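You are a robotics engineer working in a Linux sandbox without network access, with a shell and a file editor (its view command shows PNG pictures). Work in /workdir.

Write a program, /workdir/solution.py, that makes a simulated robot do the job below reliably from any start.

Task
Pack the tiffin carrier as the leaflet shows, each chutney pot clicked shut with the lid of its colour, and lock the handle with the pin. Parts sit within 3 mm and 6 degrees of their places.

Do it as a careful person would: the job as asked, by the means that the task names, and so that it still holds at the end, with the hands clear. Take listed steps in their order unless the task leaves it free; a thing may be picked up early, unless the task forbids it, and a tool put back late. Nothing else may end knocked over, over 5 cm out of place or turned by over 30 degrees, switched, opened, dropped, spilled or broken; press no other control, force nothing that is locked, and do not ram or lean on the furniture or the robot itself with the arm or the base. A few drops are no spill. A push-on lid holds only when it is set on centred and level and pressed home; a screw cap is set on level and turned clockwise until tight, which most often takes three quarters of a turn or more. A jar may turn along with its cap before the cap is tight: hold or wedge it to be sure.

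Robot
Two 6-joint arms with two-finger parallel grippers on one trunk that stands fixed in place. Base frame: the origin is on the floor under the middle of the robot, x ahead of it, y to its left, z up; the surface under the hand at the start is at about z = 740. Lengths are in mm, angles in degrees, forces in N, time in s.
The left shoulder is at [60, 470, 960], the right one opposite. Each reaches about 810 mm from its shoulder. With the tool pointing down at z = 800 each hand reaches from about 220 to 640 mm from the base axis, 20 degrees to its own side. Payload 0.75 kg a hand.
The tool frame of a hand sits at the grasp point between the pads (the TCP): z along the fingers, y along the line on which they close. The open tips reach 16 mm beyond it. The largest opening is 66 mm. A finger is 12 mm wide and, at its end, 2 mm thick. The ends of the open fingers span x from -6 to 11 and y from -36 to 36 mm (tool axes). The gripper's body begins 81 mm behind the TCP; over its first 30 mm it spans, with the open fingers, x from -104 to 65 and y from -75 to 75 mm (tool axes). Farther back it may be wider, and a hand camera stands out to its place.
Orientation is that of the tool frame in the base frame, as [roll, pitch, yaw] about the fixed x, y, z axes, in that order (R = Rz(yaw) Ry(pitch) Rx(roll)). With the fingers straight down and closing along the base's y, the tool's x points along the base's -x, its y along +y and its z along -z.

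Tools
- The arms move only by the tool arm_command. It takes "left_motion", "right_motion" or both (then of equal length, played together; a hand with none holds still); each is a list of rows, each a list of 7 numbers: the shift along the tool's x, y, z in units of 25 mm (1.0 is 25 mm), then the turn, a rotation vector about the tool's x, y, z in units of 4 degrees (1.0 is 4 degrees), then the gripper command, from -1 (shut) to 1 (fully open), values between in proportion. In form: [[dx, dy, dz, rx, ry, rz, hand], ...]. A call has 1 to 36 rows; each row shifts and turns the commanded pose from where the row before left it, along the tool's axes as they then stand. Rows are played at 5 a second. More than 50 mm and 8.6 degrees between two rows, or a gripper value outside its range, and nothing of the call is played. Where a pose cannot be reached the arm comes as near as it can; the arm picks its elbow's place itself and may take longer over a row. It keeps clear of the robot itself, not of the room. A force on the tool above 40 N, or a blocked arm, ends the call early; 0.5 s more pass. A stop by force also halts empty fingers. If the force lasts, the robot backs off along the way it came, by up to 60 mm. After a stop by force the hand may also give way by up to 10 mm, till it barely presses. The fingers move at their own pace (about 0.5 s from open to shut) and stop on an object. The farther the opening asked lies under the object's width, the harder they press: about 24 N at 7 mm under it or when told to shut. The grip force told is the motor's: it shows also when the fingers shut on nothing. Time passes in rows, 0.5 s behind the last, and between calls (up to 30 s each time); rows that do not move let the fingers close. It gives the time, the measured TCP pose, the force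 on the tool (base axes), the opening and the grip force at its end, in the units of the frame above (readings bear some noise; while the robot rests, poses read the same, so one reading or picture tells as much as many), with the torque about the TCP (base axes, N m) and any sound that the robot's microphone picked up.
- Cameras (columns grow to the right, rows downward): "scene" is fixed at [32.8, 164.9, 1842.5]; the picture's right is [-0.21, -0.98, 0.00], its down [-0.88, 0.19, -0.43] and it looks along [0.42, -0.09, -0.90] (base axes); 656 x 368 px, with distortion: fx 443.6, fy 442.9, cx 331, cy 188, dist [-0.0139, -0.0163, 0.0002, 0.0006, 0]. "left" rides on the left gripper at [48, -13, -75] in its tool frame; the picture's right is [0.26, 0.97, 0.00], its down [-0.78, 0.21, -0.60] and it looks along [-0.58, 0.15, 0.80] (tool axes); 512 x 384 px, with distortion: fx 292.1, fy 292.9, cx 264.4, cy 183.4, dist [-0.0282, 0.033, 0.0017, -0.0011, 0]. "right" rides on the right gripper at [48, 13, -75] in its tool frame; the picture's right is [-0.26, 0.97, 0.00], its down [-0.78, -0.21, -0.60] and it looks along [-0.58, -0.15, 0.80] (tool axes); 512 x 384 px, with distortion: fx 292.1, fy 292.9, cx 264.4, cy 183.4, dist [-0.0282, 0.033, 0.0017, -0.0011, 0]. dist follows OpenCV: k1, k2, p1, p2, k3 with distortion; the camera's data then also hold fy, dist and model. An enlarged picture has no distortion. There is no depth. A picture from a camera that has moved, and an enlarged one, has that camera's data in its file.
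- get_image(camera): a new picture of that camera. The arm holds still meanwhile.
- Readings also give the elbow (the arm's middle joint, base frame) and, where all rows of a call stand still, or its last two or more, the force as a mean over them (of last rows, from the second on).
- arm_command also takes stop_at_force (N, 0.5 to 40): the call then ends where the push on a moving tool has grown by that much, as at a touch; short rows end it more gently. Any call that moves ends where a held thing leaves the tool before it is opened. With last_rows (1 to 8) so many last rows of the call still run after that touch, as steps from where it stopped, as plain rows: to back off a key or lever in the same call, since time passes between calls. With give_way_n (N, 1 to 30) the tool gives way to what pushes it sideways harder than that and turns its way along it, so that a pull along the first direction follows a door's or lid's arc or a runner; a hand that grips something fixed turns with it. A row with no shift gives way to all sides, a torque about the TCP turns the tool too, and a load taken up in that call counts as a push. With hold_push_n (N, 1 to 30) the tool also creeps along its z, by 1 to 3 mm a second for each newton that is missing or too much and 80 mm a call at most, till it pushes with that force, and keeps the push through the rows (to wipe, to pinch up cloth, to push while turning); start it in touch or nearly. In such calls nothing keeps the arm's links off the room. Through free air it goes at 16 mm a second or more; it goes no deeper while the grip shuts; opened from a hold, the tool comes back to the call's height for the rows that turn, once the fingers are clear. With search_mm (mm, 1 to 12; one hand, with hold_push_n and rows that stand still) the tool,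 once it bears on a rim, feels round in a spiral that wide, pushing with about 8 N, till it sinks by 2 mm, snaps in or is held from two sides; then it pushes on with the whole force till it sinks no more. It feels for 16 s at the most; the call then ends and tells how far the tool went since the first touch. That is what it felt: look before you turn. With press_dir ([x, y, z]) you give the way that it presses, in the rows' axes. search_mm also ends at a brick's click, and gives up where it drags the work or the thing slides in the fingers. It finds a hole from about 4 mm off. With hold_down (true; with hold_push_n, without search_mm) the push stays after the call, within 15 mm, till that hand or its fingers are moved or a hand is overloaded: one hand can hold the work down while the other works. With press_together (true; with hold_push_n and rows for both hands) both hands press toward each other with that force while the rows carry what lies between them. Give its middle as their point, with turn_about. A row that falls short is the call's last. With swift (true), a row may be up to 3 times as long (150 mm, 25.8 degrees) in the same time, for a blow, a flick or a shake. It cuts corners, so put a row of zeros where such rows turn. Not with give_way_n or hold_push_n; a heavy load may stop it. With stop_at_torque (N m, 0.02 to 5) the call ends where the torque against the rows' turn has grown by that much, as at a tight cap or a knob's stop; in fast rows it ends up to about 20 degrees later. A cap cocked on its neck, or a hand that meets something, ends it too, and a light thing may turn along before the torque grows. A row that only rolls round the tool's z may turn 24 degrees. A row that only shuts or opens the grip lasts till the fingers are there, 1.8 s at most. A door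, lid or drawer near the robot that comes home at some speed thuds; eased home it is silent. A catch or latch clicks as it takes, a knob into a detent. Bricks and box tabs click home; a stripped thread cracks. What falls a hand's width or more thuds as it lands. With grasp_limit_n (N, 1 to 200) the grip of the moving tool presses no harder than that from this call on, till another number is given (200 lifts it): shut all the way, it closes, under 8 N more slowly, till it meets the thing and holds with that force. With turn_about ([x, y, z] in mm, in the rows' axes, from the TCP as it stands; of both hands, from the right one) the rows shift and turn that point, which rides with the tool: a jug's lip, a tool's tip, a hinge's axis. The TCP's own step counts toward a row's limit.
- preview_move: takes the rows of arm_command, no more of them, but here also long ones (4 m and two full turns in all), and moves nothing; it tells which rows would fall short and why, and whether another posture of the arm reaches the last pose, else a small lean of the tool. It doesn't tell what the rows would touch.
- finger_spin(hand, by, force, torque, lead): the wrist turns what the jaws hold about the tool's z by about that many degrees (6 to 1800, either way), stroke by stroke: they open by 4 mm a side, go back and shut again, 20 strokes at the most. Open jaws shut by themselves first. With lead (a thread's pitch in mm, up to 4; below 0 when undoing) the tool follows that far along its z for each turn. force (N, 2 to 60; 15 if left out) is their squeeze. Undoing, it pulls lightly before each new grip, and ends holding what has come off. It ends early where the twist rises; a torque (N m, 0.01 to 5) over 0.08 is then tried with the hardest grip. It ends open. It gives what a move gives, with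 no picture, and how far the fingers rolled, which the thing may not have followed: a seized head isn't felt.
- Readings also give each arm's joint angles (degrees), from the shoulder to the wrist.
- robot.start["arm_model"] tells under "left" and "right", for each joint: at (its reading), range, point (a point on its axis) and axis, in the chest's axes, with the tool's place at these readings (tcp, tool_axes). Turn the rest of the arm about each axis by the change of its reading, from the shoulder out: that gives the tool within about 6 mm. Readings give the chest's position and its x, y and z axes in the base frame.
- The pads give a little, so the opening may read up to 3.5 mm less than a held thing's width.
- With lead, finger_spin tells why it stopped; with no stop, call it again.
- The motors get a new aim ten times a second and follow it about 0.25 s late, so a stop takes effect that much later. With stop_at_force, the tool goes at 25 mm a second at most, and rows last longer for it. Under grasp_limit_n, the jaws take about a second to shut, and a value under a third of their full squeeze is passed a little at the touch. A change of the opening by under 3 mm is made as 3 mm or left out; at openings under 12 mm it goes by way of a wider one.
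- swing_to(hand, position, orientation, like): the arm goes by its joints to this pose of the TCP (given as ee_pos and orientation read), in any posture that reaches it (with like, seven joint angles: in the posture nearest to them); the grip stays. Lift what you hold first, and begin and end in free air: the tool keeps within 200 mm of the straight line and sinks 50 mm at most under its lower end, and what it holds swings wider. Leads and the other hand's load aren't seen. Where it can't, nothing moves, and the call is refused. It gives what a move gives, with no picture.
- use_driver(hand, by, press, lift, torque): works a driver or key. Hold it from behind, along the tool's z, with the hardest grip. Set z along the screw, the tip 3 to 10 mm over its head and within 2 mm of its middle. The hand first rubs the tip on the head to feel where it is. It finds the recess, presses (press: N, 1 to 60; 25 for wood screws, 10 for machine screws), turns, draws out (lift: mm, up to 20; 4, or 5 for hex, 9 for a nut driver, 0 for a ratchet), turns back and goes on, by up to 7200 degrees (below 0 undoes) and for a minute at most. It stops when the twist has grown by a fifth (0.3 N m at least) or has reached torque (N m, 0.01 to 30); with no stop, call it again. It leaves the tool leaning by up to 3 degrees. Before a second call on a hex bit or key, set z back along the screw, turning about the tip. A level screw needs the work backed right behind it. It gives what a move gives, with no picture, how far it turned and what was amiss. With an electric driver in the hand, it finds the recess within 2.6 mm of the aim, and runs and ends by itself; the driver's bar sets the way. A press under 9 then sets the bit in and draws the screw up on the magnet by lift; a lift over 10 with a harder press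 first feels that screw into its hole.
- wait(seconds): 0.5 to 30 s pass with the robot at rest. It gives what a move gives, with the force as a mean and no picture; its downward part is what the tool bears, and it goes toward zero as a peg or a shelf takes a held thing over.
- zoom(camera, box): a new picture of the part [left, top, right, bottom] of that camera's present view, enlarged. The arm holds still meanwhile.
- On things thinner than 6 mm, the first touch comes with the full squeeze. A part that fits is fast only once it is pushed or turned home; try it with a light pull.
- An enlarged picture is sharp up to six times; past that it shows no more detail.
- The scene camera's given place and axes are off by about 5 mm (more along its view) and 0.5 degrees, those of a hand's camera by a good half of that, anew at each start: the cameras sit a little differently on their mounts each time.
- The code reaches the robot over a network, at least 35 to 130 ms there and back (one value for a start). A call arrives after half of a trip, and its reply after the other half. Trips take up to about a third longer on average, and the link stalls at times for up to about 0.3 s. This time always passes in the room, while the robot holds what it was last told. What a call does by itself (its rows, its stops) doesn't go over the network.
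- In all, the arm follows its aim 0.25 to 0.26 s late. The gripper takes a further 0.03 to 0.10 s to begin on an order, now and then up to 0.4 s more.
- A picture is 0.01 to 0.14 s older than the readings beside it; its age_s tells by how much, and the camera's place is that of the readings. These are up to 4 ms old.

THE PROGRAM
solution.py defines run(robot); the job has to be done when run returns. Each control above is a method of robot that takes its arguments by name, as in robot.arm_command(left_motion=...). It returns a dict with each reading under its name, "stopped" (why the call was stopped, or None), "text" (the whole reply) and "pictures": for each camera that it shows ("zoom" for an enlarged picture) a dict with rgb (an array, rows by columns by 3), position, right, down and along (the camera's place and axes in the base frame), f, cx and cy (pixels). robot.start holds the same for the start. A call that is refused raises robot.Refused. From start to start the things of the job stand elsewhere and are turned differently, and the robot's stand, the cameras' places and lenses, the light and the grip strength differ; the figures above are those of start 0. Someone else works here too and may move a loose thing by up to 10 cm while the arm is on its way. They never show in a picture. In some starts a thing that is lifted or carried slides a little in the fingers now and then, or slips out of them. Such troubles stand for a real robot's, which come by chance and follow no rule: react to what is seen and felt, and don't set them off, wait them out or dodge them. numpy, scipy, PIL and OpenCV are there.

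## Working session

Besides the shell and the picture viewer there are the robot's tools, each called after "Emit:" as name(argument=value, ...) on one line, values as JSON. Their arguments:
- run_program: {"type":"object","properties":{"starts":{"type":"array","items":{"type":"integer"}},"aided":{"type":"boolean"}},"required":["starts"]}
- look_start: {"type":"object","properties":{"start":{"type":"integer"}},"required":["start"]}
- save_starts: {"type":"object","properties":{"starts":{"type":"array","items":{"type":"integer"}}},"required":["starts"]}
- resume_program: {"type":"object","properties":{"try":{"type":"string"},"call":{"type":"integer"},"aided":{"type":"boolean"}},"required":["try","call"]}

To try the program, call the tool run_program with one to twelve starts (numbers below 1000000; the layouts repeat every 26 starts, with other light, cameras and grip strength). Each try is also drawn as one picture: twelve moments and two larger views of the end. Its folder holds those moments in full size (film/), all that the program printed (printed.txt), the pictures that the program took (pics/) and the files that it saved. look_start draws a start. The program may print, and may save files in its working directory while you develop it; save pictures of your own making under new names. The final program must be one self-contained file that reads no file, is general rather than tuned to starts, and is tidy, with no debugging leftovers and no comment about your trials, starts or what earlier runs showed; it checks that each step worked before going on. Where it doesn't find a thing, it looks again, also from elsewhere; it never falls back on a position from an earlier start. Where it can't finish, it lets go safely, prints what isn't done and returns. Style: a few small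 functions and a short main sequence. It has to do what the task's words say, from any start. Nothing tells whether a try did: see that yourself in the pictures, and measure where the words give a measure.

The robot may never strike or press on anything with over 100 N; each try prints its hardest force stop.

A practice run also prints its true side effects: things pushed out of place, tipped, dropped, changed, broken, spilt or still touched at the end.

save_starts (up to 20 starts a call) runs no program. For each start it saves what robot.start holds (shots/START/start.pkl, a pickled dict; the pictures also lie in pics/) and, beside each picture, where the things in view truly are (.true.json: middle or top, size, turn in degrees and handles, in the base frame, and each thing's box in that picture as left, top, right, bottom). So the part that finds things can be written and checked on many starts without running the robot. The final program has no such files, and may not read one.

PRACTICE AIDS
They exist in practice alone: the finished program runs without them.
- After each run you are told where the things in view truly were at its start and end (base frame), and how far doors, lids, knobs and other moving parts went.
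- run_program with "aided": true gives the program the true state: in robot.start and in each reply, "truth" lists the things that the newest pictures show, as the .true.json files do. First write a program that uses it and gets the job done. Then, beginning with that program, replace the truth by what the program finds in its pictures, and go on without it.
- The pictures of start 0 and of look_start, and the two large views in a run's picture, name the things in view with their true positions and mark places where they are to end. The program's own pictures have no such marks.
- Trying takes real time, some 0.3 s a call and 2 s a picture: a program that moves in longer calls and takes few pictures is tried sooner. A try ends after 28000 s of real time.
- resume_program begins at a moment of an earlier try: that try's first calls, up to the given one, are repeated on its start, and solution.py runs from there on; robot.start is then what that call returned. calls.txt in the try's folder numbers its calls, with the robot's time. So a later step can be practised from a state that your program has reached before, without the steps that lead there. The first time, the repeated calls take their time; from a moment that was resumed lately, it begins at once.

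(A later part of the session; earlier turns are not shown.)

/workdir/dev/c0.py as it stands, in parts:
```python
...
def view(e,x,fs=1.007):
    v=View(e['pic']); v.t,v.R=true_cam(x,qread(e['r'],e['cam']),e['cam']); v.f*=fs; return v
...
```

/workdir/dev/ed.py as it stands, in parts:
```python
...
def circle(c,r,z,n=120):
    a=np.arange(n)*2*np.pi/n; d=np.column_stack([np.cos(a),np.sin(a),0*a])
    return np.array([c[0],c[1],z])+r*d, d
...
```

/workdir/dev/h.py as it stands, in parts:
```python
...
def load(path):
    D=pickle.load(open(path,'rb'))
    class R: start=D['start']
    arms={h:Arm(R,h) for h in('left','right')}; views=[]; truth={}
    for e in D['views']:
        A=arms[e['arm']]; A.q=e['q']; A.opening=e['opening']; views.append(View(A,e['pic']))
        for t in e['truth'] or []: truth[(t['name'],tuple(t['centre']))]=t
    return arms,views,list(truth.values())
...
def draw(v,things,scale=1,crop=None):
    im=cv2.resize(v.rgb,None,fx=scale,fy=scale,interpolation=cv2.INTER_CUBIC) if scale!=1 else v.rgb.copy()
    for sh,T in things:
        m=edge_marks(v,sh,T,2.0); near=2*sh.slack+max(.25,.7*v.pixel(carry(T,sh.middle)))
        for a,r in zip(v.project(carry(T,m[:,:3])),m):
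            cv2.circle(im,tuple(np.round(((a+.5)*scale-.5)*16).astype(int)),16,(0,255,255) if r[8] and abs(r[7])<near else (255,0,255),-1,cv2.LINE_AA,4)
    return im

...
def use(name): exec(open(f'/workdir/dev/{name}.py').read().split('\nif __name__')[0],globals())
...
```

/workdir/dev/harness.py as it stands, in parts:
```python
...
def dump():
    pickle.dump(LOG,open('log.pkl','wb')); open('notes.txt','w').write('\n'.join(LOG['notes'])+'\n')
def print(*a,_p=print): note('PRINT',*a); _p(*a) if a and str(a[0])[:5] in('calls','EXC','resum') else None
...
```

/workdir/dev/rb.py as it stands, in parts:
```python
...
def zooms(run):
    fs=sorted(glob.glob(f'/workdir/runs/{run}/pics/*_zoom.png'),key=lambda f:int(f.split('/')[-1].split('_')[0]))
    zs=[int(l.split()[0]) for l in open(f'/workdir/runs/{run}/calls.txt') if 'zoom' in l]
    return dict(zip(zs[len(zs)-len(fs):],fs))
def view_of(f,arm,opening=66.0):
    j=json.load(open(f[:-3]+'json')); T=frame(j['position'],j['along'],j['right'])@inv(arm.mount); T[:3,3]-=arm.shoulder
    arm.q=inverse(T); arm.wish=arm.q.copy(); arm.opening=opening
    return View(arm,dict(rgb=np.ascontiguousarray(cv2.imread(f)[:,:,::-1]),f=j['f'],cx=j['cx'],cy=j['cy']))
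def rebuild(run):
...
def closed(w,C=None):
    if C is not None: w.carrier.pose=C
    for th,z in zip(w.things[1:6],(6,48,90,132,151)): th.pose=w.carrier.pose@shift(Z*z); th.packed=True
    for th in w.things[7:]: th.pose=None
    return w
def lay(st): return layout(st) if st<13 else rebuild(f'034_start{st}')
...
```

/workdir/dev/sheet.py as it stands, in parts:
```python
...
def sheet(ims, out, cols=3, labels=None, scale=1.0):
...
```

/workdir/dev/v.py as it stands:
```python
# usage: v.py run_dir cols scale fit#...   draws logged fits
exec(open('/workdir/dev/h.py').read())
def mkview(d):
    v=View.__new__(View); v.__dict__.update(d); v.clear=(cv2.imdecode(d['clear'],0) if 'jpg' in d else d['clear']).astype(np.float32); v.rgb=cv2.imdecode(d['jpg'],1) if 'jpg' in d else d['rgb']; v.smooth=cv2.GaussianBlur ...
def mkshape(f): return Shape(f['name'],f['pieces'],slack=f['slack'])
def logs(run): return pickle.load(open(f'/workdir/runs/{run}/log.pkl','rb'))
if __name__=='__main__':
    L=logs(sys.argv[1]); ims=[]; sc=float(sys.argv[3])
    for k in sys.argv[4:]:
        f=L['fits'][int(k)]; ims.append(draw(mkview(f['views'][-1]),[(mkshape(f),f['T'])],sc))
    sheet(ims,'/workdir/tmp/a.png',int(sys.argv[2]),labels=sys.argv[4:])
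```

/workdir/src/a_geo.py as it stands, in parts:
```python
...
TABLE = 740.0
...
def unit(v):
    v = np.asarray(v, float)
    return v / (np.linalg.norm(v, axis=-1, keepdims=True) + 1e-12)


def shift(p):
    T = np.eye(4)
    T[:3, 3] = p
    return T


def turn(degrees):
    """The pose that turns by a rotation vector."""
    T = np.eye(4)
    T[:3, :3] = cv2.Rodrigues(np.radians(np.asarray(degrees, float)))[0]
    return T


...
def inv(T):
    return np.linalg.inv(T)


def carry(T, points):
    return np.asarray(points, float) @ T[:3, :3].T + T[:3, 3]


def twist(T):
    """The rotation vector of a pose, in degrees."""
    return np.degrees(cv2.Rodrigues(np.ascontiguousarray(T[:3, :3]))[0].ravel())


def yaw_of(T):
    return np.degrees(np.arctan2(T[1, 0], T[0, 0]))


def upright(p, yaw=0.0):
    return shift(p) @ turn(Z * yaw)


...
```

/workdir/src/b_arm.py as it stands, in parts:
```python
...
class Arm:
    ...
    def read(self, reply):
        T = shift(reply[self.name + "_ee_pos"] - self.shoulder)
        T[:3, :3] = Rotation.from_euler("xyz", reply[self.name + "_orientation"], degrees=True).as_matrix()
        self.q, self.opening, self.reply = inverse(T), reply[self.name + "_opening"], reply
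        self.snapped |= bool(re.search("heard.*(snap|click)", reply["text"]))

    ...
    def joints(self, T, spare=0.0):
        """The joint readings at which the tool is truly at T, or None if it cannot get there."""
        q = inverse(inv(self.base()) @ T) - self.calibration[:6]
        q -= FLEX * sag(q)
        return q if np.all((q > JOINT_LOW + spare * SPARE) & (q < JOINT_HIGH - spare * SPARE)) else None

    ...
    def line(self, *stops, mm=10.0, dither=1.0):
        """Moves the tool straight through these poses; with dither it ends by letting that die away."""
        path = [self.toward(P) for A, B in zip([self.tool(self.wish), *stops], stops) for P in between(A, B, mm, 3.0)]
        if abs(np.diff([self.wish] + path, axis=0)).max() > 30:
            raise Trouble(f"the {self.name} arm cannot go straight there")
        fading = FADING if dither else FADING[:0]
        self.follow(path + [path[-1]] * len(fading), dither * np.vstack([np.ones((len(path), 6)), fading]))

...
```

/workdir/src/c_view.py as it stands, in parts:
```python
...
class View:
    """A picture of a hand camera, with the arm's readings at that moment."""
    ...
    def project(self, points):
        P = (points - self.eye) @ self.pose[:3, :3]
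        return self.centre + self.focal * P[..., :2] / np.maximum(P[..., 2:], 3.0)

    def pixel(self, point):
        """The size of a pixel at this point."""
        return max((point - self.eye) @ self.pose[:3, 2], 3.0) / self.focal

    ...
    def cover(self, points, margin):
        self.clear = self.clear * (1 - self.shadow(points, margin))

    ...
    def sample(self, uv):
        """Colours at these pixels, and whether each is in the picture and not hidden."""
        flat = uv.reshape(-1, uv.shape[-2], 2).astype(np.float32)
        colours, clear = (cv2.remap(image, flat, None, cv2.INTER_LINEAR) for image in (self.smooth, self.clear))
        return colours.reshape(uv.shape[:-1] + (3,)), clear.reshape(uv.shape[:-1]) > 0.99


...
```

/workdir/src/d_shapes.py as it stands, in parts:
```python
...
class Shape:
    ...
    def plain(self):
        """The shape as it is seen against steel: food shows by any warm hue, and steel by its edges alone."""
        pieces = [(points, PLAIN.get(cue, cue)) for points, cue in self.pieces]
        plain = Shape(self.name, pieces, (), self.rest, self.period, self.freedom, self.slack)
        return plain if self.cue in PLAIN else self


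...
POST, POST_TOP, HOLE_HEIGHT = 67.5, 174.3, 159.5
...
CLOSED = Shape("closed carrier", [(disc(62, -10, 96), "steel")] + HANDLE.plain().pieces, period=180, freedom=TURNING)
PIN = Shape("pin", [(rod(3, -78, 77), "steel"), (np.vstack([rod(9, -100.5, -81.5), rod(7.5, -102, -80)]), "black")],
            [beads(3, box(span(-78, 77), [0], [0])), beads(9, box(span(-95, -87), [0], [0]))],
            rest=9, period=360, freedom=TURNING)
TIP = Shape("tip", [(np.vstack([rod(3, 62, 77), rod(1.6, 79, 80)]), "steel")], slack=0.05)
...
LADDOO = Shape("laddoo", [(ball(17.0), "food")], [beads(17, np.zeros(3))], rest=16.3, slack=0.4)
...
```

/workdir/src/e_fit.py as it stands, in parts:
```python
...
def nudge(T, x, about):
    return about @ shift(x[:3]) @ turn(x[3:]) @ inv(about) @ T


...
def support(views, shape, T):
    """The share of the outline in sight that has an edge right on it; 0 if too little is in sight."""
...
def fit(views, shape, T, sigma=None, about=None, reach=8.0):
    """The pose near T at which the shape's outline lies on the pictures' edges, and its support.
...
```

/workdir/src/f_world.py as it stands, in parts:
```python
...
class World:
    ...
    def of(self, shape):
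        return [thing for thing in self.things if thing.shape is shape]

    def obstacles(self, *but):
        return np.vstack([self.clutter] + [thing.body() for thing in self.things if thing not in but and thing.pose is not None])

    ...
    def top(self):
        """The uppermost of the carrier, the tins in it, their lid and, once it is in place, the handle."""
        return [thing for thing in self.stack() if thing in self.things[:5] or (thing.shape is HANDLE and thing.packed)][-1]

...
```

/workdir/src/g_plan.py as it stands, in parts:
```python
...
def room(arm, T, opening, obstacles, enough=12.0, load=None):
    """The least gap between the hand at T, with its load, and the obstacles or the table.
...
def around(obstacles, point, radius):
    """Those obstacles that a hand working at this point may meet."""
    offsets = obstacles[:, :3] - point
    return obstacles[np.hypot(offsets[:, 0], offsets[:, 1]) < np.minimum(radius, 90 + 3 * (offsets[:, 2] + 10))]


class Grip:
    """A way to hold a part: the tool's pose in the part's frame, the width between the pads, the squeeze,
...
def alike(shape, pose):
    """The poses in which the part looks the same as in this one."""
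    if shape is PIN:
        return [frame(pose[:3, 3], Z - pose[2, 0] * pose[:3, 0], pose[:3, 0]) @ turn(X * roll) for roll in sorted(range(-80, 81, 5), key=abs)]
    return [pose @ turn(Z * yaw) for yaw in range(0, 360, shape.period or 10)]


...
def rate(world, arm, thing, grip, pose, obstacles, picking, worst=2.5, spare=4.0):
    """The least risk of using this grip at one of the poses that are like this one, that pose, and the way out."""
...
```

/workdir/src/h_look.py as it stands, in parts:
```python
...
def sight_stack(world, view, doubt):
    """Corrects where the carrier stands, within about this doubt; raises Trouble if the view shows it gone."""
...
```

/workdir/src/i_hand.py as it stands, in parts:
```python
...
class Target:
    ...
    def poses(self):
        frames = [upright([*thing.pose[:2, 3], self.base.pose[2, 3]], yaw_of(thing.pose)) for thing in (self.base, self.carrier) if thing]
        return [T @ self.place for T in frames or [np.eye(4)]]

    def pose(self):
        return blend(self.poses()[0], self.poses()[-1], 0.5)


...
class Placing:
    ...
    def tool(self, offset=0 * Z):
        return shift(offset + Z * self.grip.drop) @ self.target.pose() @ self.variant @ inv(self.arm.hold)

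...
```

```bash
cd /workdir; cat > dev/t101.py <<'E'
exec(open('/workdir/dev/rb.py').read().split('\nif __name__')[0])
for st in range(23):
    w=closed(lay(st)); pin=w.of(PIN)[0]
    if w.carrier.pose[1,3]<180: continue
    t=f'{st} C {w.carrier.pose[:2,3]} yaw {yaw_of(w.carrier.pose):.0f} pin {pin.pose[:2,3]}'; goal=w.carrier.pose@shift(Z*HOLE_HEIGHT)
    for a in w.arms:
        t+='\n   '+a.name[0]
        for lean in ((0,5,10,15) if a.side>0 else (35,45,55,65,75)):
            g=Grip(shift(X*-91),10,lean,18,200)
            r1,P,_=rate(w,a,pin,g,goal,around(w.obstacles(pin),goal[:3,3],250),False); r2,Q,_=rate(w,a,pin,g,pin.pose,around(w.obstacles(pin),pin.pose[:3,3],250),True)
            roll=lambda P:'--' if P is None else f'{np.degrees(np.arcsin(P[2,1])):.0f}'
            t+=f' | {lean}: put {r1:.2f}@{roll(P)} pick {r2:.2f}@{roll(Q)}'
    print(t)
E
python3 dev/t101.py
```

```text
1 C [512.85 187.28] yaw 88 pin [327.01 170.96]
   l | 0: put 0.46@-80 pick 0.04@10 | 5: put 2.50@-- pick 0.04@10 | 10: put 2.50@-- pick 0.04@10 | 15: put 2.50@-- pick 0.05@10
   r | 35: put 0.08@-30 pick 0.04@10 | 45: put 0.08@-25 pick 0.08@30 | 55: put 0.07@-15 pick 0.12@30 | 65: put 0.09@-10 pick 2.50@-- | 75: put 0.12@-5 pick 2.50@--
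3 C [481.44 180.71] yaw 93 pin [289.51 172.33]
   l | 0: put 2.50@-- pick 0.05@5 | 5: put 2.50@-- pick 0.05@10 | 10: put 2.50@-- pick 0.05@10 | 15: put 2.50@-- pick 0.05@15
   r | 35: put 0.05@-35 pick 0.05@15 | 45: put 0.07@-20 pick 0.07@30 | 55: put 0.07@-15 pick 0.11@30 | 65: put 0.09@-5 pick 0.19@25 | 75: put 0.11@5 pick 2.50@--
8 C [479.99 243.29] yaw 86 pin [294.59 226.12]
   l | 0: put 0.08@-25 pick 0.04@10 | 5: put 0.09@-30 pick 0.04@10 | 10: put 0.11@-35 pick 0.05@15 | 15: put 0.17@-75 pick 0.05@15
   r | 35: put 2.50@-- pick 0.03@0 | 45: put 0.14@-25 pick 0.06@10 | 55: put 0.08@-20 pick 0.09@20 | 65: put 0.09@-15 pick 0.14@25 | 75: put 0.13@-10 pick 2.50@--
10 C [521.79 237.19] yaw 89 pin [330.54 249.86]
   l | 0: put 0.14@-40 pick 0.04@10 | 5: put 0.31@-80 pick 0.04@10 | 10: put 2.50@-- pick 0.04@10 | 15: put 2.50@-- pick 0.04@15
   r | 35: put 2.50@-- pick 0.03@-10 | 45: put 2.50@-- pick 0.05@0 | 55: put 2.50@-- pick 0.09@10 | 65: put 0.17@-35 pick 0.16@20 | 75: put 2.50@-- pick 2.50@--
15 C [544.43 216.09] yaw 96 pin [351.07 228.16]
   l | 0: put 2.50@-- pick 0.04@10 | 5: put 2.50@-- pick 0.04@10 | 10: put 2.50@-- pick 0.04@10 | 15: put 2.50@-- pick 0.04@15
   r | 35: put 2.50@-- pick 0.03@-5 | 45: put 2.50@-- pick 0.06@10 | 55: put 0.21@-45 pick 0.09@20 | 65: put 2.50@-- pick 0.16@25 | 75: put 2.50@-- pick 2.50@--
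16 C [499.67 235.56] yaw 96 pin [284.47 225.3 ]
   l | 0: put 0.45@-80 pick 0.04@10 | 5: put 2.50@-- pick 0.04@10 | 10: put 2.50@-- pick 0.05@10 | 15: put 2.50@-- pick 0.05@15
   r | 35: put 2.50@-- pick 0.05@15 | 45: put 0.27@-35 pick 0.06@20 | 55: put 0.14@-40 pick 0.10@30 | 65: put 0.18@-40 pick 0.18@25 | 75: put 2.50@-- pick 2.50@--
18 C [492.01 190.5 ] yaw 96 pin [289.43 171.93]
   l | 0: put 2.50@-- pick 0.05@5 | 5: put 2.50@-- pick 0.05@10 | 10: put 2.50@-- pick 0.05@10 | 15: put 2.50@-- pick 0.05@15
   r | 35: put 0.06@-35 pick 0.04@15 | 45: put 0.08@-25 pick 0.07@30 | 55: put 0.08@-20 pick 0.10@30 | 65: put 0.09@-20 pick 0.20@25 | 75: put 0.12@-20 pick 2.50@--
21 C [472.32 196.32] yaw 88 pin [285.23 168.82]
   l | 0: put 0.45@-80 pick 0.05@10 | 5: put 2.50@-- pick 0.05@10 | 10: put 2.50@-- pick 0.05@15 | 15: put 2.50@-- pick 0.05@15
   r | 35: put 0.06@-30 pick 0.04@10 | 45: put 0.06@-15 pick 0.07@30 | 55: put 0.06@-10 pick 0.09@30 | 65: put 0.08@5 pick 0.15@25 | 75: put 0.11@20 pick 2.50@--
22 C [555.98 233.73] yaw 81 pin [352.01 204.52]
   l | 0: put 0.11@-35 pick 0.04@5 | 5: put 0.12@-40 pick 0.04@10 | 10: put 0.24@-75 pick 0.04@10 | 15: put 0.19@-80 pick 0.05@10
   r | 35: put 2.50@-- pick 0.03@-10 | 45: put 2.50@-- pick 0.06@5 | 55: put 2.50@-- pick 0.09@20 | 65: put 2.50@-- pick 0.16@25 | 75: put 2.50@-- pick 2.50@--
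```

```bash
cd /workdir; cat > dev/t100.py <<'E'
exec(open('/workdir/dev/rb.py').read().split('\nif __name__')[0])
w=lay(22); a=w.helper; th=max(w.of(LADDOO),key=lambda t:t.pose[0,3])
d=unit((th.pose[:3,3]-a.shoulder)*[1,1,0]); yaw=np.degrees(np.arctan2(d[1],d[0]))
for pad,dz in ((12,0),(16,0),(16,17)):
  for spare in (4,0,-4):
    out=[]
    for lean in (35,40,45,50,55,60,65,70):
        best=(0,)
        for s in range(-40,41,10):
            G=Grip(np.eye(4),pad,lean,33,4).pose
            for r in range(770,680,-2):
                q=a.joints(upright(a.shoulder*[1,1,0]+d*r+Z*(756+dz),yaw+s)@G,spare)
                if q is not None: best=max(best,(r,s)); break
        out.append(best)
    print(pad,dz,spare,out)
for st in range(23):
    w=lay(st); print(st,[(t.name[:9],int(r)) for t in w.things[1:] if t.pose is not None and (r:=min(np.linalg.norm((t.pose[:3,3]-x.shoulder)[:2]) for x in w.arms))>700],end='; ')
print()
# tip visibility by lean
a.opening=17.0; a.calibration[:]=0
for lean in range(-5,61,5):
    hold=inv(Grip(shift(X*-91),10,lean,18,200).pose); v=View(a,dict(rgb=np.zeros((384,512,3),np.uint8),f=292.,cx=264,cy=184)); P=a.tool()@hold
    v.cover(carry(P,PIN.pieces[1][0]),0.0); dist=cv2.distanceTransform(np.pad(np.uint8(v.clear),1),cv2.DIST_L2,5)[1:-1,1:-1]
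    o=[]
    for p in ([80,0,0],[100,0,0]):
        u=v.project(carry(P,[p]))[0]; o.append((u.round(),round(float(dist[min(int(u[1]),383),int(u[0])]*v.pixel(carry(P,p))),1)))
    print(lean,o)
E
python3 dev/t100.py
```

```text
12 0 4 [(704, 0), (716, 0), (726, 0), (732, 0), (722, 20), (722, 20), (720, 20), (714, -20)]
12 0 0 [(706, 0), (718, 0), (728, 0), (734, 0), (736, 10), (736, 10), (736, -10), (718, 20)]
12 0 -4 [(708, 0), (720, 0), (730, 0), (738, 0), (742, 0), (740, 10), (738, 10), (722, 20)]
16 0 4 [(708, 0), (720, 0), (728, 0), (736, 0), (738, -10), (728, -20), (724, 20), (718, -20)]
16 0 0 [(710, 0), (722, 0), (732, 0), (738, 0), (740, 10), (742, 10), (740, -10), (722, 20)]
16 0 -4 [(712, 0), (724, 0), (734, 0), (742, 0), (746, 0), (744, 10), (744, 10), (726, 20)]
16 17 4 [(712, 0), (724, 0), (736, 0), (744, 0), (746, 10), (736, 20), (746, 10), (730, 20)]
16 17 0 [(714, 0), (726, 0), (738, 0), (746, 0), (752, 0), (750, 10), (750, 10), (734, 20)]
16 17 -4 [(716, 0), (728, 0), (740, 0), (748, 0), (754, 0), (754, 10), (754, 10), (738, 20)]
0 []; 1 []; 2 []; 3 []; 4 [('red pot', 703)]; 5 []; 6 []; 7 [('laddoo', 701)]; 8 []; 9 []; 10 [('laddoo', 718)]; 11 []; 12 [('laddoo', 715), ('green lid', 700)]; 13 [('laddoo', 720), ('green lid', 706)]; 14 []; 15 [('laddoo', 726), ('cheela ro', 704)]; 16 [('green pot', 731)]; 17 []; 18 [('cheela ro', 712)]; 19 []; 20 []; 21 []; 22 [('laddoo', 738)]; 
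-5 [(array([333., 387.]), 0.6), (array([337., 401.]), 0.7)]
0 [(array([329., 362.]), 14.6), (array([333., 374.]), 7.8)]
5 [(array([325., 339.]), 12.2), (array([328., 349.]), 13.1)]
10 [(array([321., 317.]), 10.3), (array([324., 326.]), 11.0)]
15 [(array([318., 297.]), 8.4), (array([320., 304.]), 8.5)]
20 [(array([314., 278.]), 6.2), (array([317., 284.]), 6.4)]
25 [(array([311., 260.]), 4.5), (array([313., 265.]), 4.5)]
30 [(array([308., 243.]), 3.8), (array([310., 247.]), 3.7)]
35 [(array([304., 226.]), 2.6), (array([306., 229.]), 1.9)]
40 [(array([301., 209.]), 1.2), (array([303., 212.]), 1.0)]
45 [(array([298., 193.]), 0.9), (array([299., 195.]), 0.0)]
50 [(array([294., 177.]), 0.0), (array([296., 178.]), 0.0)]
55 [(array([291., 161.]), 0.0), (array([292., 161.]), 0.0)]
60 [(array([288., 145.]), 0.0), (array([289., 145.]), 0.0)]
```

```bash
cd /workdir; cat > dev/t102.py <<'E'
exec(open('/workdir/dev/rb.py').read().split('\nif __name__')[0])
w=lay(22); pin=w.of(PIN)[0]
for a in w.arms: a.calibration[:]=0
def feas(a,goal,lean):
    G=Grip(shift(X*-91),10,lean,18,200).pose
    return any(a.joints(P@G,4.0) is not None and all(a.joints(shift(-P[:3,0]*o)@P@G,2.0) is not None for o in (80,170)) for P in alike(PIN,goal)[::2])
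for yaw in (82,90,96):
    print('yaw',yaw,' x=460..560')
    for y in range(280,139,-20):
        t=f'{y} '
        for x in range(460,561,20):
            goal=upright([x,y,TABLE+HOLE_HEIGHT],yaw)
            r=next((l for l in range(10,60,5) if feas(w.helper,goal,l)),None); l=next((l for l in range(20,-20,-5) if feas(w.packer,goal,l)),None)
            t+=f' r{r or "--":>2}/l{"--" if l is None else l:<3}'
        print(t)
E
python3 dev/t102.py
```

```text
yaw 82  x=460..560
280  r--/l0   r--/l-5  r--/l-10 r--/l-15 r--/l--  r--/l-- 
260  r55/l-5  r--/l-10 r--/l-15 r--/l--  r--/l--  r--/l-- 
240  r50/l-10 r55/l-15 r--/l--  r--/l--  r--/l--  r--/l-- 
220  r45/l--  r50/l--  r55/l--  r--/l--  r--/l--  r--/l-- 
200  r40/l--  r45/l--  r50/l--  r55/l--  r--/l--  r--/l-- 
180  r35/l--  r40/l--  r45/l--  r50/l--  r55/l--  r--/l-- 
160  r30/l--  r35/l--  r40/l--  r45/l--  r50/l--  r55/l-- 
140  r25/l--  r30/l--  r35/l--  r40/l--  r45/l--  r50/l-- 
yaw 90  x=460..560
280  r--/l-10 r--/l-15 r--/l--  r--/l--  r--/l--  r--/l-- 
260  r--/l-15 r--/l--  r--/l--  r--/l--  r--/l--  r--/l-- 
240  r--/l--  r--/l--  r--/l--  r--/l--  r--/l--  r--/l-- 
220  r50/l--  r--/l--  r--/l--  r--/l--  r--/l--  r--/l-- 
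200  r45/l--  r50/l--  r--/l--  r--/l--  r--/l--  r--/l-- 
180  r40/l--  r45/l--  r50/l--  r--/l--  r--/l--  r--/l-- 
160  r35/l--  r40/l--  r45/l--  r55/l--  r--/l--  r--/l-- 
140  r30/l--  r35/l--  r40/l--  r45/l--  r55/l--  r--/l-- 
yaw 96  x=460..560
280  r--/l-15 r--/l--  r--/l--  r--/l--  r--/l--  r--/l-- 
260  r--/l--  r--/l--  r--/l--  r--/l--  r--/l--  r--/l-- 
240  r--/l--  r--/l--  r--/l--  r--/l--  r--/l--  r--/l-- 
220  r--/l--  r--/l--  r--/l--  r--/l--  r--/l--  r--/l-- 
200  r55/l--  r--/l--  r--/l--  r--/l--  r--/l--  r--/l-- 
180  r50/l--  r55/l--  r--/l--  r--/l--  r--/l--  r--/l-- 
160  r40/l--  r50/l--  r55/l--  r--/l--  r--/l--  r--/l-- 
140  r35/l--  r40/l--  r50/l--  r--/l--  r--/l--  r--/l-- 
```

```bash
cd /workdir; sed -i 's/alike(PIN,goal)\[::2\]/alike(PIN,goal)/' dev/t102.py; python3 dev/t102.py
```

```text
yaw 82  x=460..560
280  r40/l20  r--/l20  r--/l20  r--/l20  r--/l20  r--/l20 
260  r35/l20  r35/l20  r55/l20  r--/l20  r--/l20  r--/l20 
240  r25/l20  r30/l20  r30/l20  r35/l20  r--/l15  r--/l15 
220  r20/l20  r20/l20  r25/l15  r30/l15  r30/l10  r50/l10 
200  r15/l15  r15/l15  r20/l10  r20/l10  r25/l5   r30/l5  
180  r10/l10  r10/l10  r15/l5   r15/l5   r20/l0   r20/l0  
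160  r10/l5   r10/l5   r10/l0   r10/l0   r15/l-10 r15/l-15
140  r10/l0   r10/l0   r10/l-5  r10/l-5  r10/l--  r10/l-- 
yaw 90  x=460..560
280  r50/l20  r--/l20  r--/l20  r--/l15  r--/l15  r--/l10 
260  r25/l20  r30/l15  r50/l15  r--/l10  r--/l10  r--/l5  
240  r20/l15  r25/l10  r25/l10  r45/l5   r--/l5   r--/l0  
220  r15/l10  r15/l5   r20/l5   r20/l0   r45/l0   r50/l-5 
200  r10/l5   r10/l0   r15/l0   r15/l-5  r20/l-5  r25/l-15
180  r10/l0   r10/l-5  r10/l-5  r10/l-10 r15/l--  r15/l-- 
160  r10/l-5  r10/l-10 r10/l-10 r10/l--  r10/l--  r10/l-- 
140  r10/l-10 r10/l-15 r10/l--  r10/l--  r10/l--  r10/l-- 
yaw 96  x=460..560
280  r50/l15  r--/l15  r--/l10  r--/l10  r--/l5   r--/l0  
260  r25/l10  r45/l10  r55/l5   r--/l5   r--/l0   r--/l0  
240  r15/l5   r20/l5   r25/l0   r50/l0   r55/l-5  r--/l-5 
220  r10/l0   r10/l0   r15/l-5  r20/l-5  r45/l-10 r--/l-- 
200  r10/l-5  r10/l-5  r10/l-10 r10/l-10 r15/l--  r40/l-- 
180  r10/l-10 r10/l-10 r10/l-15 r10/l--  r10/l--  r15/l-- 
160  r10/l-15 r10/l-15 r10/l--  r10/l--  r10/l--  r10/l-- 
140  r10/l--  r10/l--  r10/l--  r10/l--  r10/l--  r10/l-- 
```

```bash
cd /workdir; cat > dev/t103.py <<'E'
exec(open('/workdir/dev/rb.py').read().split('\nif __name__')[0])
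np.set_printoptions(precision=0)
for st,C in ((16,None),(15,upright([520,200,TABLE],96)),(10,upright([500,215,TABLE],89))):
    w=closed(lay(st),C); pin=w.of(PIN)[0]; a=w.helper; goal=w.carrier.pose@shift(Z*HOLE_HEIGHT); O=around(w.obstacles(pin),goal[:3,3],250)
    print(st,w.carrier.pose[:2,3])
    for lean in (20,30,40):
        G=Grip(shift(X*-91),10,lean,18,200).pose
        for roll in (-80,-65,-50,-35):
            T=goal@turn(X*roll)@G; qs=[a.joints(shift(-goal[:3,0]*o)@T,4.0) for o in (0,80,170)]
            if all(q is not None for q in qs): print('  ',lean,roll,*qs,[round(room(a,shift(-goal[:3,0]*o)@T,22,O),1) for o in (0,80,170)])
E
python3 dev/t103.py
```

```text
16 [500. 236.]
   20 -65 [ 61.  66.  32. -60.  37. -10.] [ 56.  48.  69. -88.  28.  21.] [  49.   36.   92. -117.   25.   49.] [np.float64(9.5), np.float64(12.0), np.float64(12.0)]
15 [520. 200.]
   40 -35 [ 48.  58.  39.  20.  33. -70.] [ 42.  44.  66.  38.  25. -93.] [  33.   35.   83.   58.   25. -119.] [np.float64(9.2), np.float64(12.0), np.float64(12.0)]
10 [500. 215.]
   20 -65 [ 64.  62.  41. -70.  41.   2.] [ 60.  45.  75. -92.  35.  28.] [  55.   32.   99. -113.   32.   50.] [np.float64(9.5), np.float64(12.0), np.float64(12.0)]
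```

```bash
cd /workdir; cat > dev/t104.py <<'E'
# dataset of the inserter's pictures in front of the near hole, with the believed hold
exec(open('/workdir/dev/v.py').read().split('\nif __name__')[0]); use('rb')
D=[]
for d in sorted(glob.glob('/workdir/runs/03[0-3]_start*')+glob.glob('/workdir/runs/029_start*')):
    if not os.path.exists(d+'/log.pkl'): continue
    L=pickle.load(open(d+'/log.pkl','rb')); hold=None
    for f in L['fits']:
        if f['name']=='tip' and f['share']>0.35: hold=inv(f['views'][0]['tool'])@f['T']
        if f['name']=='holes' and hold is not None and not (D and D[-1]['tag']==(d[-12:],f['n'])):
            v=dict(f['views'][0]); D.append(dict(tag=(d[-12:],f['n']),view=v,hold=hold,tool=v['tool'],C=f['T']))
for st in (13,14,17,18,19,20,21):
    run=f'034_start{st}'; w=rebuild(run); Zs=zooms(run); a=w.helper
    k=[k for k in Zs if k+1 in Zs][-1]
    v1,v2=(view_of(Zs[j],a,17.0) for j in (k,k+1)); tool=a.tool(); pads=tool@shift([2,0,14])
    T,sh=max((fit([v1],PIN,tool@inv(Grip(shift(X*-91),10,l,18,200).pose),[2,1,2,3,6,2],pads,reach=6.0) for l in range(0,50,5)),key=lambda p:p[1])
    swung=[nudge(T,p*np.eye(6)[4],pads) for p in np.arange(-8,8,0.5)]
    T,sh=max((fit([v2],TIP,P,[0,0,0,0,0.5,0.5],pads,reach=2.5) for P in swung),key=lambda p:p[1]); hold=inv(tool)@T
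    print(st,k,sh,'lean',np.degrees(np.arcsin(hold[2,0])))
    for j in [j for j in Zs if k+1<j<k+22 and json.load(open(Zs[j][:-3]+'json'))['f']>400]:
        v=view_of(Zs[j],a,17.0); D.append(dict(tag=(run,j),view={k:x for k,x in v.__dict__.items() if k not in('arm','smooth')}|dict(tint=a.tint),hold=hold,tool=a.tool(),C=w.carrier.pose))
pickle.dump(D,open('/workdir/tmp/tips.pkl','wb')); print(len(D))
ims=[]
for e in D:
    v=mkview(e['view']); u=v.project(carry(e['tool']@e['hold'],[[79,0,0]]))[0]; s=0.22/v.pixel(carry(e['tool']@e['hold'],[79,0,0]))
    M=np.array([[s,0,u[0]-80*s],[0,s,u[1]-100*s]]); im=cv2.warpAffine(v.rgb,M,(160,200),flags=cv2.WARP_INVERSE_MAP|cv2.INTER_CUBIC)
    cv2.line(im,(40,100),(55,100),(255,0,0)); ims.append(im)
sheet(ims,'/workdir/tmp/a.png',12,[f"{i} {e['tag'][0][-3:]} {np.degrees(np.arcsin(e['hold'][2,0])):.0f}" for i,e in enumerate(D)])
E
python3 dev/t104.py
```

```text
13 1159 0.6333333333333333 lean 14.72978454941823
14 1011 0.6774193548387096 lean 14.470930925360653
17 1110 0.6153846153846154 lean 23.936338804713113
18 1088 0.6333333333333333 lean 15.407997329896547
19 1115 0.6 lean 24.816987124032728
20 995 0.6296296296296297 lean 20.868943192510724
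21 1001 0.4482758620689655 lean 17.192690464907912
65
```

View /workdir/tmp/a.png

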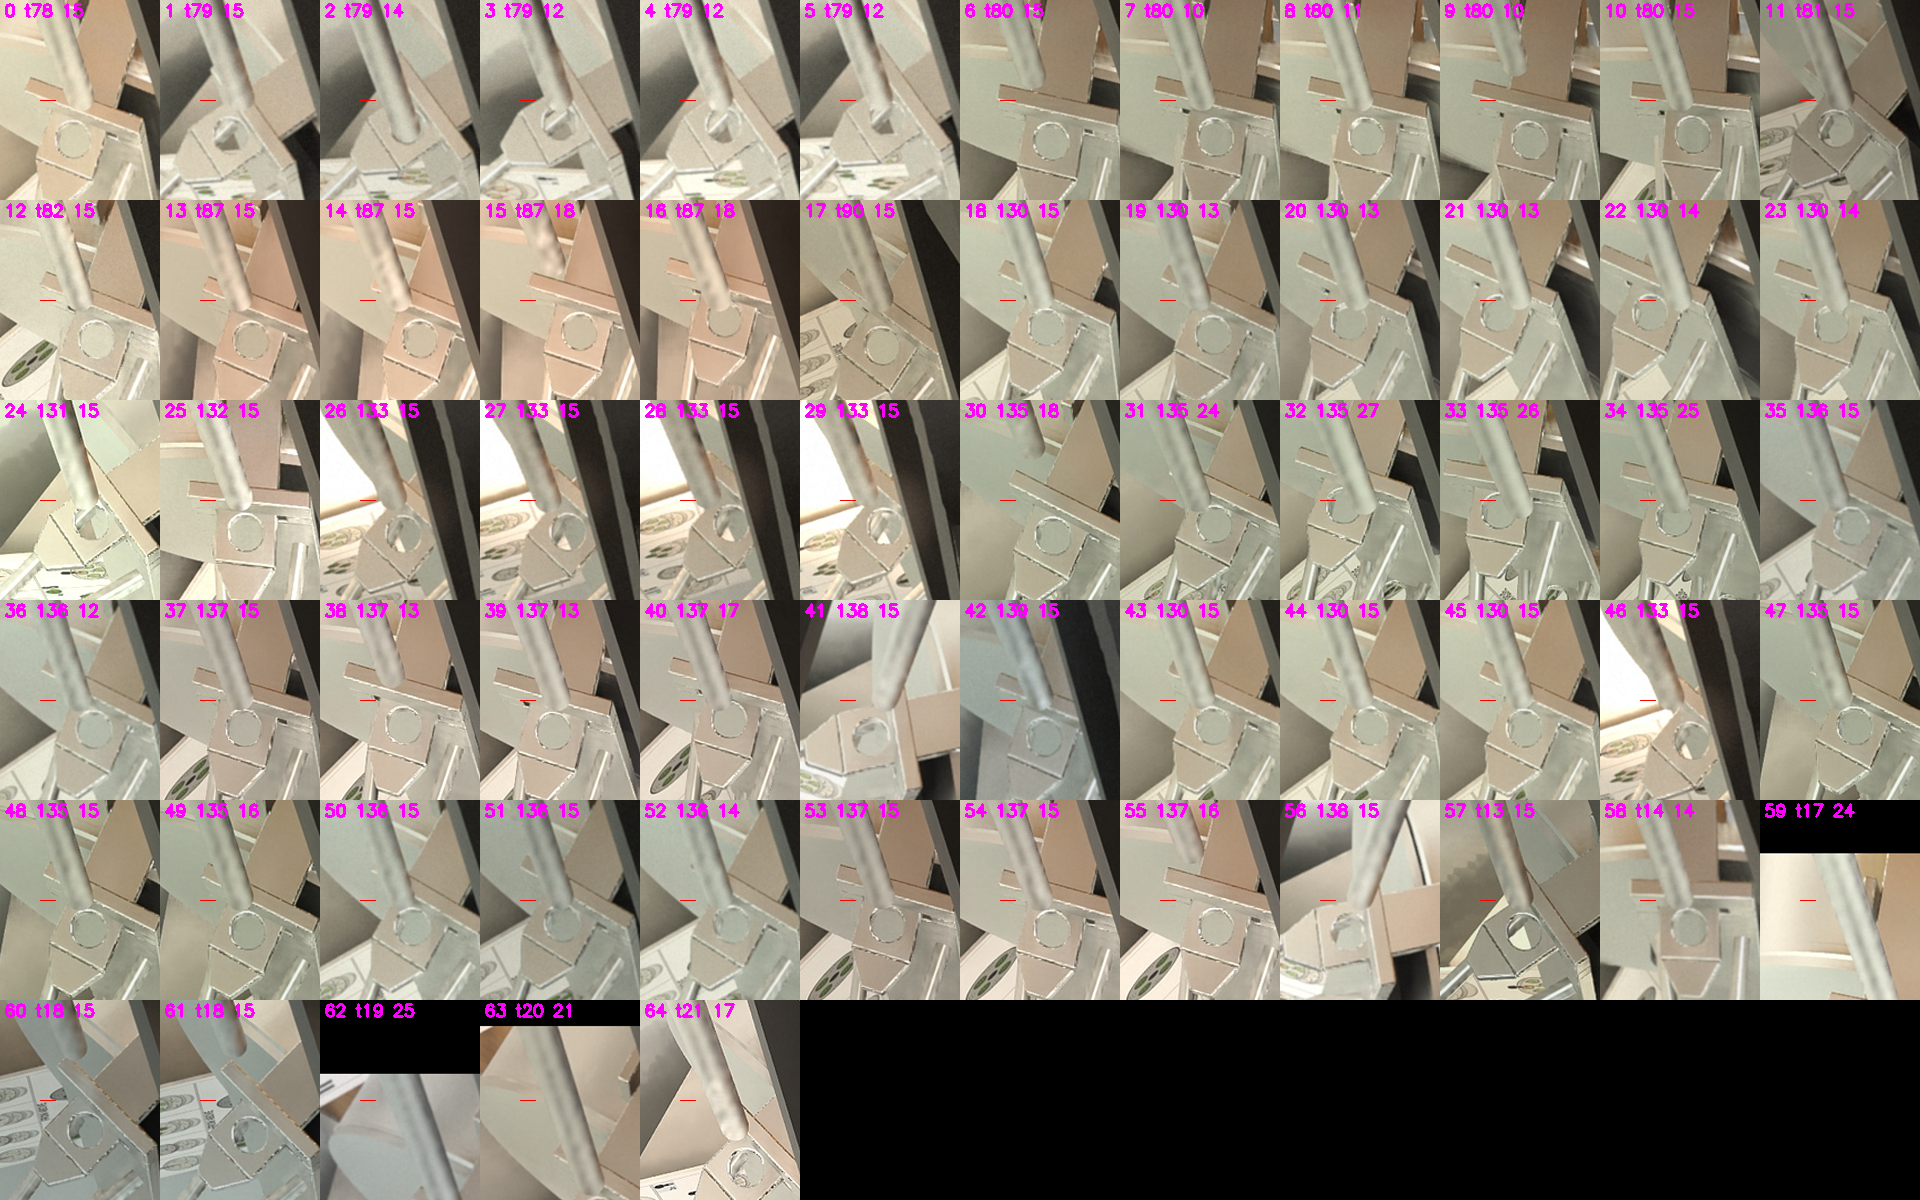

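```bash
cd /workdir; cat > dev/t105.py <<'E'
exec(open('/workdir/dev/v.py').read().split('\nif __name__')[0])
D=pickle.load(open('/workdir/tmp/tips.pkl','rb')); np.set_printoptions(precision=1)
def tip_scores(view,poses):
    """edge evidence round the end, and along both sides before and beyond it"""
    out=[]
    ends=np.array([view.project(carry(T,[[77,0,0],[67,0,0]])) for T in poses]); r=3/view.pixel(carry(poses[len(poses)//2],[77,0,0]))
    ahead=unit(ends[:,0]-ends[:,1]); side=ahead[:,::-1]*[1,-1]
    def edge(a,b,na,nb):
        # points at a (ahead) b (aside) in radii, normals
        P=ends[:,0,None]+r*(a[:,None]*ahead[:,None]+b[:,None]*side[:,None]); N=na[:,None]*ahead[:,None]+nb[:,None]*side[:,None]
        best=0
        for o in (-0.12,0,0.12):
            c=[np.log(view.sample(P+N*r*(o+d))[0]+20) for d in (-W,W)]
            best=np.maximum(best,np.linalg.norm(c[0]-c[1],axis=2))
        return np.minimum(best/CAP,1).mean(1)
    t=np.radians(np.linspace(-75,75,11)); s=np.tile(np.linspace(0,1,8),2); sg=np.repeat([1.,-1.],8)
    return edge(np.cos(t)*K,np.sin(t),np.cos(t),np.sin(t)),edge(-s*L,sg,0*s,sg),edge(1+s*L,sg,0*s,sg)
import matplotlib; matplotlib.use('Agg')
E
python3 -c "import matplotlib" 2>&1; sed -i '$d' dev/t105.py; cat >> dev/t105.py <<'E'
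W,CAP,K,L=0.12,0.15,0.9,3.0
pitches=np.arange(-12,12.01,0.1); ims=[]; res=[]
for i,e in enumerate(D):
    v=mkview(e['view']); v.clear[:]=1; pads=e['tool']@shift([2,0,14]); poses=[nudge(e['tool']@e['hold'],p*np.eye(6)[4],pads) for p in pitches]
    cap,before,beyond=tip_scores(v,poses); sc=cap+before-beyond; k=sc.argmax(); res.append((i,round(pitches[k]*2.98,1),round(sc[k],2),round(sc[abs(pitches-pitches[k])>1].max(),2)))
    u=v.project(carry(e['tool']@e['hold'],[[79,0,0]]))[0]; s=0.22/v.pixel(carry(e['tool']@e['hold'],[79,0,0]))
    M=np.array([[s,0,u[0]-80*s],[0,s,u[1]-100*s]]); im=cv2.warpAffine(v.rgb,M,(160,200),flags=cv2.WARP_INVERSE_MAP|cv2.INTER_CUBIC)
    ys=np.array([(v.project(carry(T,[[77,0,0]]))[0]-u)/s+[80,100] for T in poses])
    cv2.polylines(im,[np.column_stack([sc*25+10,ys[:,1]]).astype(np.int32)],False,(0,0,255)); cv2.circle(im,tuple(ys[k].astype(int)),2,(255,0,0),-1); ims.append(im)
sheet(ims,'/workdir/tmp/a.png',12,[f'{r[0]} {r[1]} {r[2]} {r[3]}' for r in res])
E
python3 dev/t105.py
```

```text
Traceback (most recent call last):
  File "<string>", line 1, in <module>
    import matplotlib
ModuleNotFoundError: No module named 'matplotlib'
```

View /workdir/tmp/a.png

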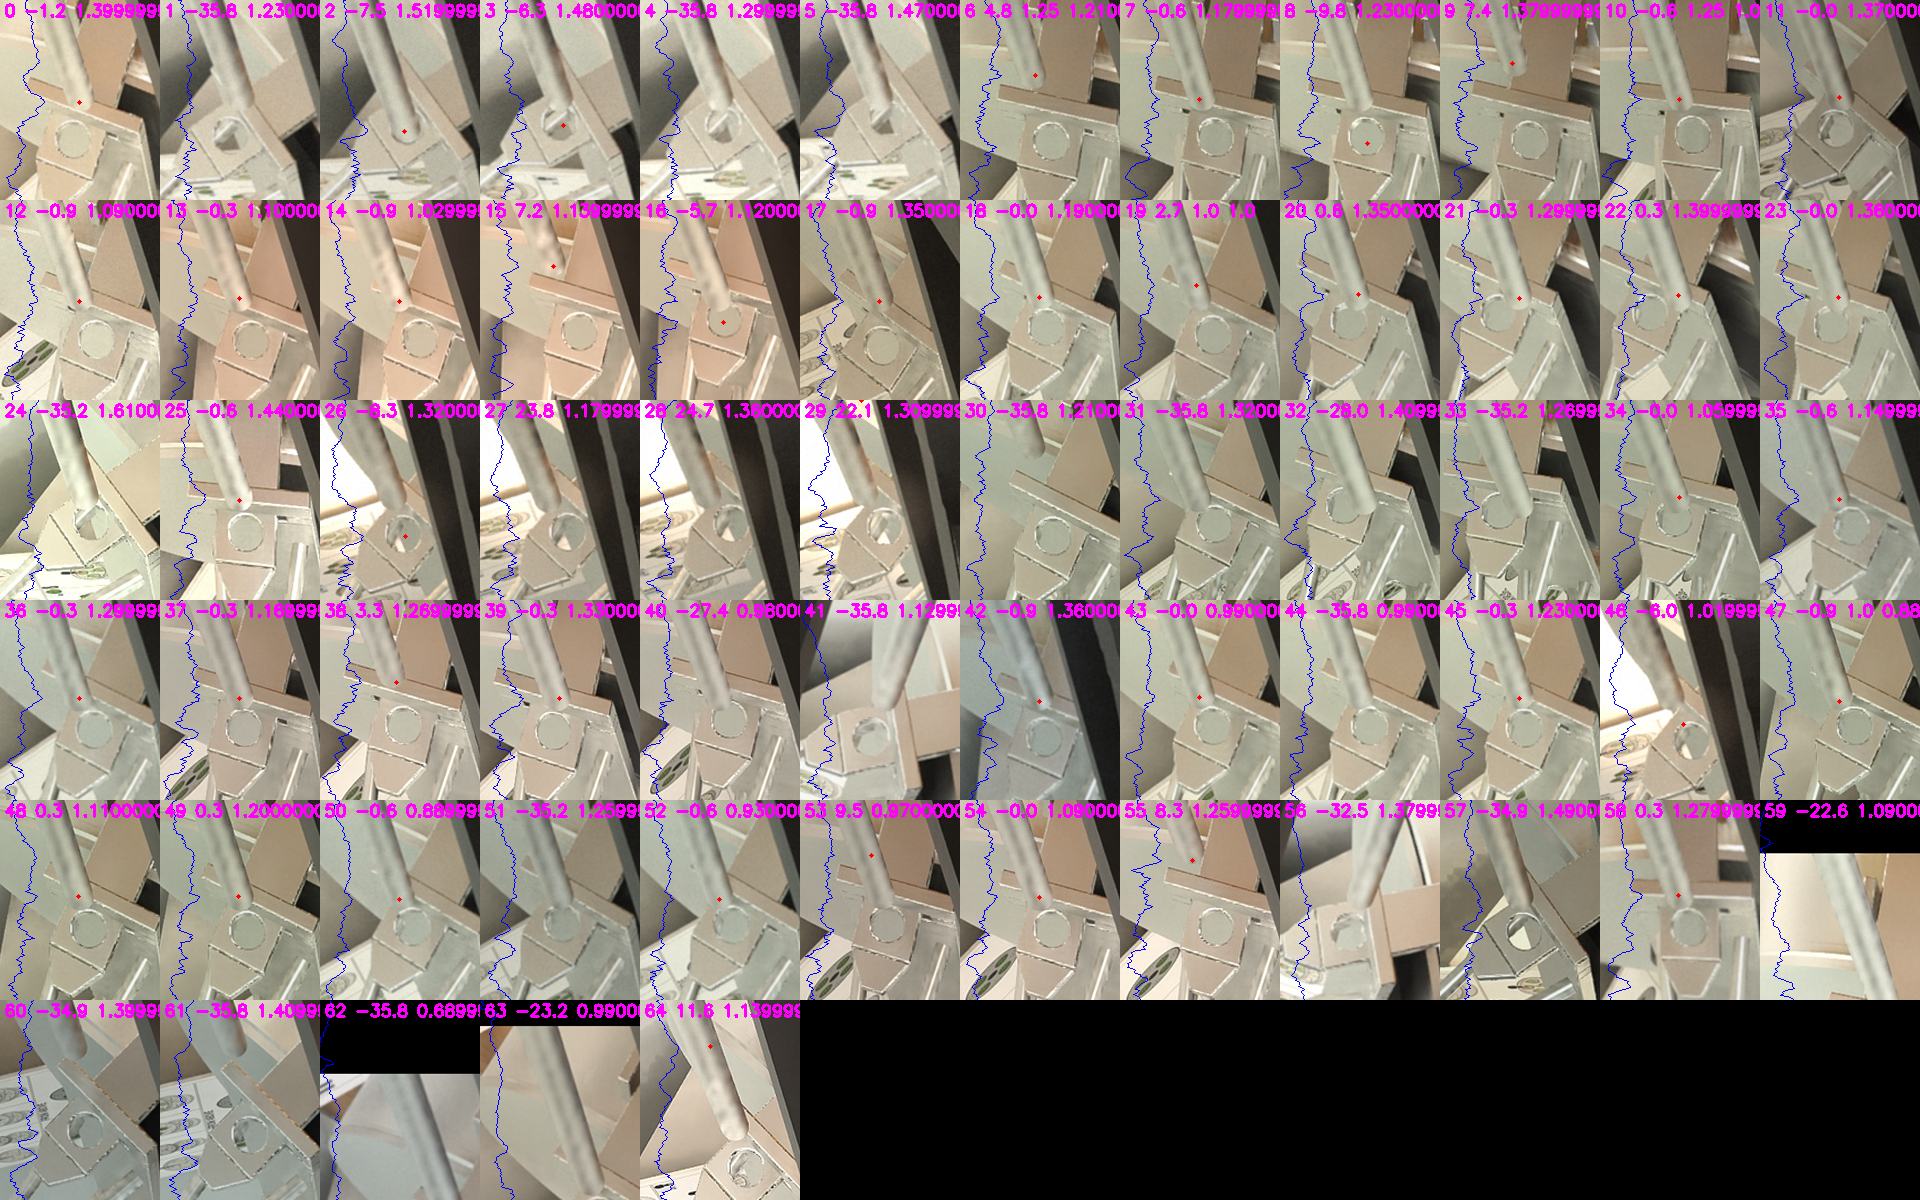

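```bash
cd /workdir; cat > dev/t106.py <<'E'
exec(open('/workdir/dev/rb.py').read().split('\nif __name__')[0])
np.set_printoptions(precision=1)
ims=[];lab=[]
for st,d,n in ((13,(0,0,2),None),(14,(-8,6,-2),1045),(17,(0,0,0),None),(19,(-3,-1,-2),None),(20,(0,0,0),None),(21,(-1,0,0),None),(18,(0,0,-1),1145),(16,(2,-3,2),1192)):
    run=f'034_start{st}'; w=rebuild(run); Zs=zooms(run); a=w.packer if st==16 else w.helper
    closed(w,upright(w.carrier.pose[:3,3]+[*d[:2],0],yaw_of(w.carrier.pose)+d[2])); v=view_of(Zs[n or list(Zs)[-1]],a)
    for doubt in (6,2,3): sight_stack(w,v,doubt)
    goal=w.carrier.pose@shift(Z*HOLE_HEIGHT); look=PIN.plain(); pose,share=fit([v],look,goal,[4,4,3,3,3,3],reach=7.0)
    off=inv(goal)@pose; print(st,'closed',support([v],CLOSED,w.top().pose).round(2),'pin',round(share,2),off[:3,3],twist(off),'at goal',round(support([v],look,goal),2),'eye',carry(inv(goal),v.eye))
    askew = [upright(-POST * X, swing) @ shift((POST - out) * X) for out in range(0, 61, 12) for swing in range(-8, 9, 4)]
    p2,s2=max((fit([v],look,goal@T,[4,4,3,3,3,3],reach=7.0) for T in askew),key=lambda p:p[1]); off=inv(goal)@p2; print('     askew',round(s2,2),off[:3,3],twist(off))
    u=v.project(goal[:3,3][None])[0]; im=draw(v,[(look,pose)],2.5); x,y=(u*2.5).astype(int); im=np.pad(im,((400,400),(400,400),(0,0))); ims.append(im[y+400-230:y+400+230,x+400-330:x+400+330]); lab.append(str(st))
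sheet(ims,'/workdir/tmp/a.png',3,lab)
E
python3 dev/t106.py
```

```text
13 closed 0.57 pin 0.91 [ 1.5 -0.2 -1.7] [-0.  -0.9  0.1] at goal 0.63 eye [-112.5   63.8  208.6]
     askew 0.91 [ 1.5 -0.2 -1.7] [-0.  -0.9  0.1]
14 closed 0.79 pin 0.57 [ 0.2  0.4 -0.5] [-0.  -0.9  0.5] at goal 0.52 eye [-47.6  26.3 235.5]
     askew 0.66 [-59.8  -0.3  -0.2] [0.  0.1 4.6]
17 closed 0.77 pin 0.69 [ 1.8 -1.  -1.2] [ 0.1 -0.8  0.2] at goal 0.34 eye [-52.5   4.8 236.7]
     askew 0.69 [ 1.8 -1.  -1.2] [ 0.1 -0.8  0.2]
19 closed 0.67 pin 0.73 [ 2.7  0.2 -0.6] [-0.  -0.3  0.9] at goal 0.65 eye [-90.6  35.9 228.4]
     askew 0.74 [-60.   -0.8  -0.1] [-0.   0.1  1.3]
20 closed 0.65 pin 0.74 [ 1.2 -0.1 -0.8] [-0.1 -1.4  0.4] at goal 0.69 eye [-87.2  37.5 224.5]
     askew 0.74 [ 1.2 -0.1 -0.8] [-0.1 -1.4  0.4]
21 closed 0.68 pin 0.82 [-1.1 -0.8 -0.8] [ 0.2 -0.2  0.4] at goal 0.55 eye [-98.8  51.2 214.1]
     askew 0.82 [-1.1 -0.8 -0.8] [ 0.2 -0.2  0.4]
18 closed 0.73 pin 0.33 [-1.2 -0.3 -0.5] [ 0.   0.5 -0.5] at goal 0.34 eye [-87.3  71.1 211.3]
     askew 0.42 [-1.3 -4.3  0.6] [-0.  -0.6 -2.6]
16 closed 0.79 pin 0.43 [ 2.   2.9 -0.5] [ 0.  -0.5 -2. ] at goal 0.4 eye [ -2.2  -6.8 239.7]
     askew 0.61 [-36.4   3.4  -0.1] [-0.   0.1  4. ]
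```

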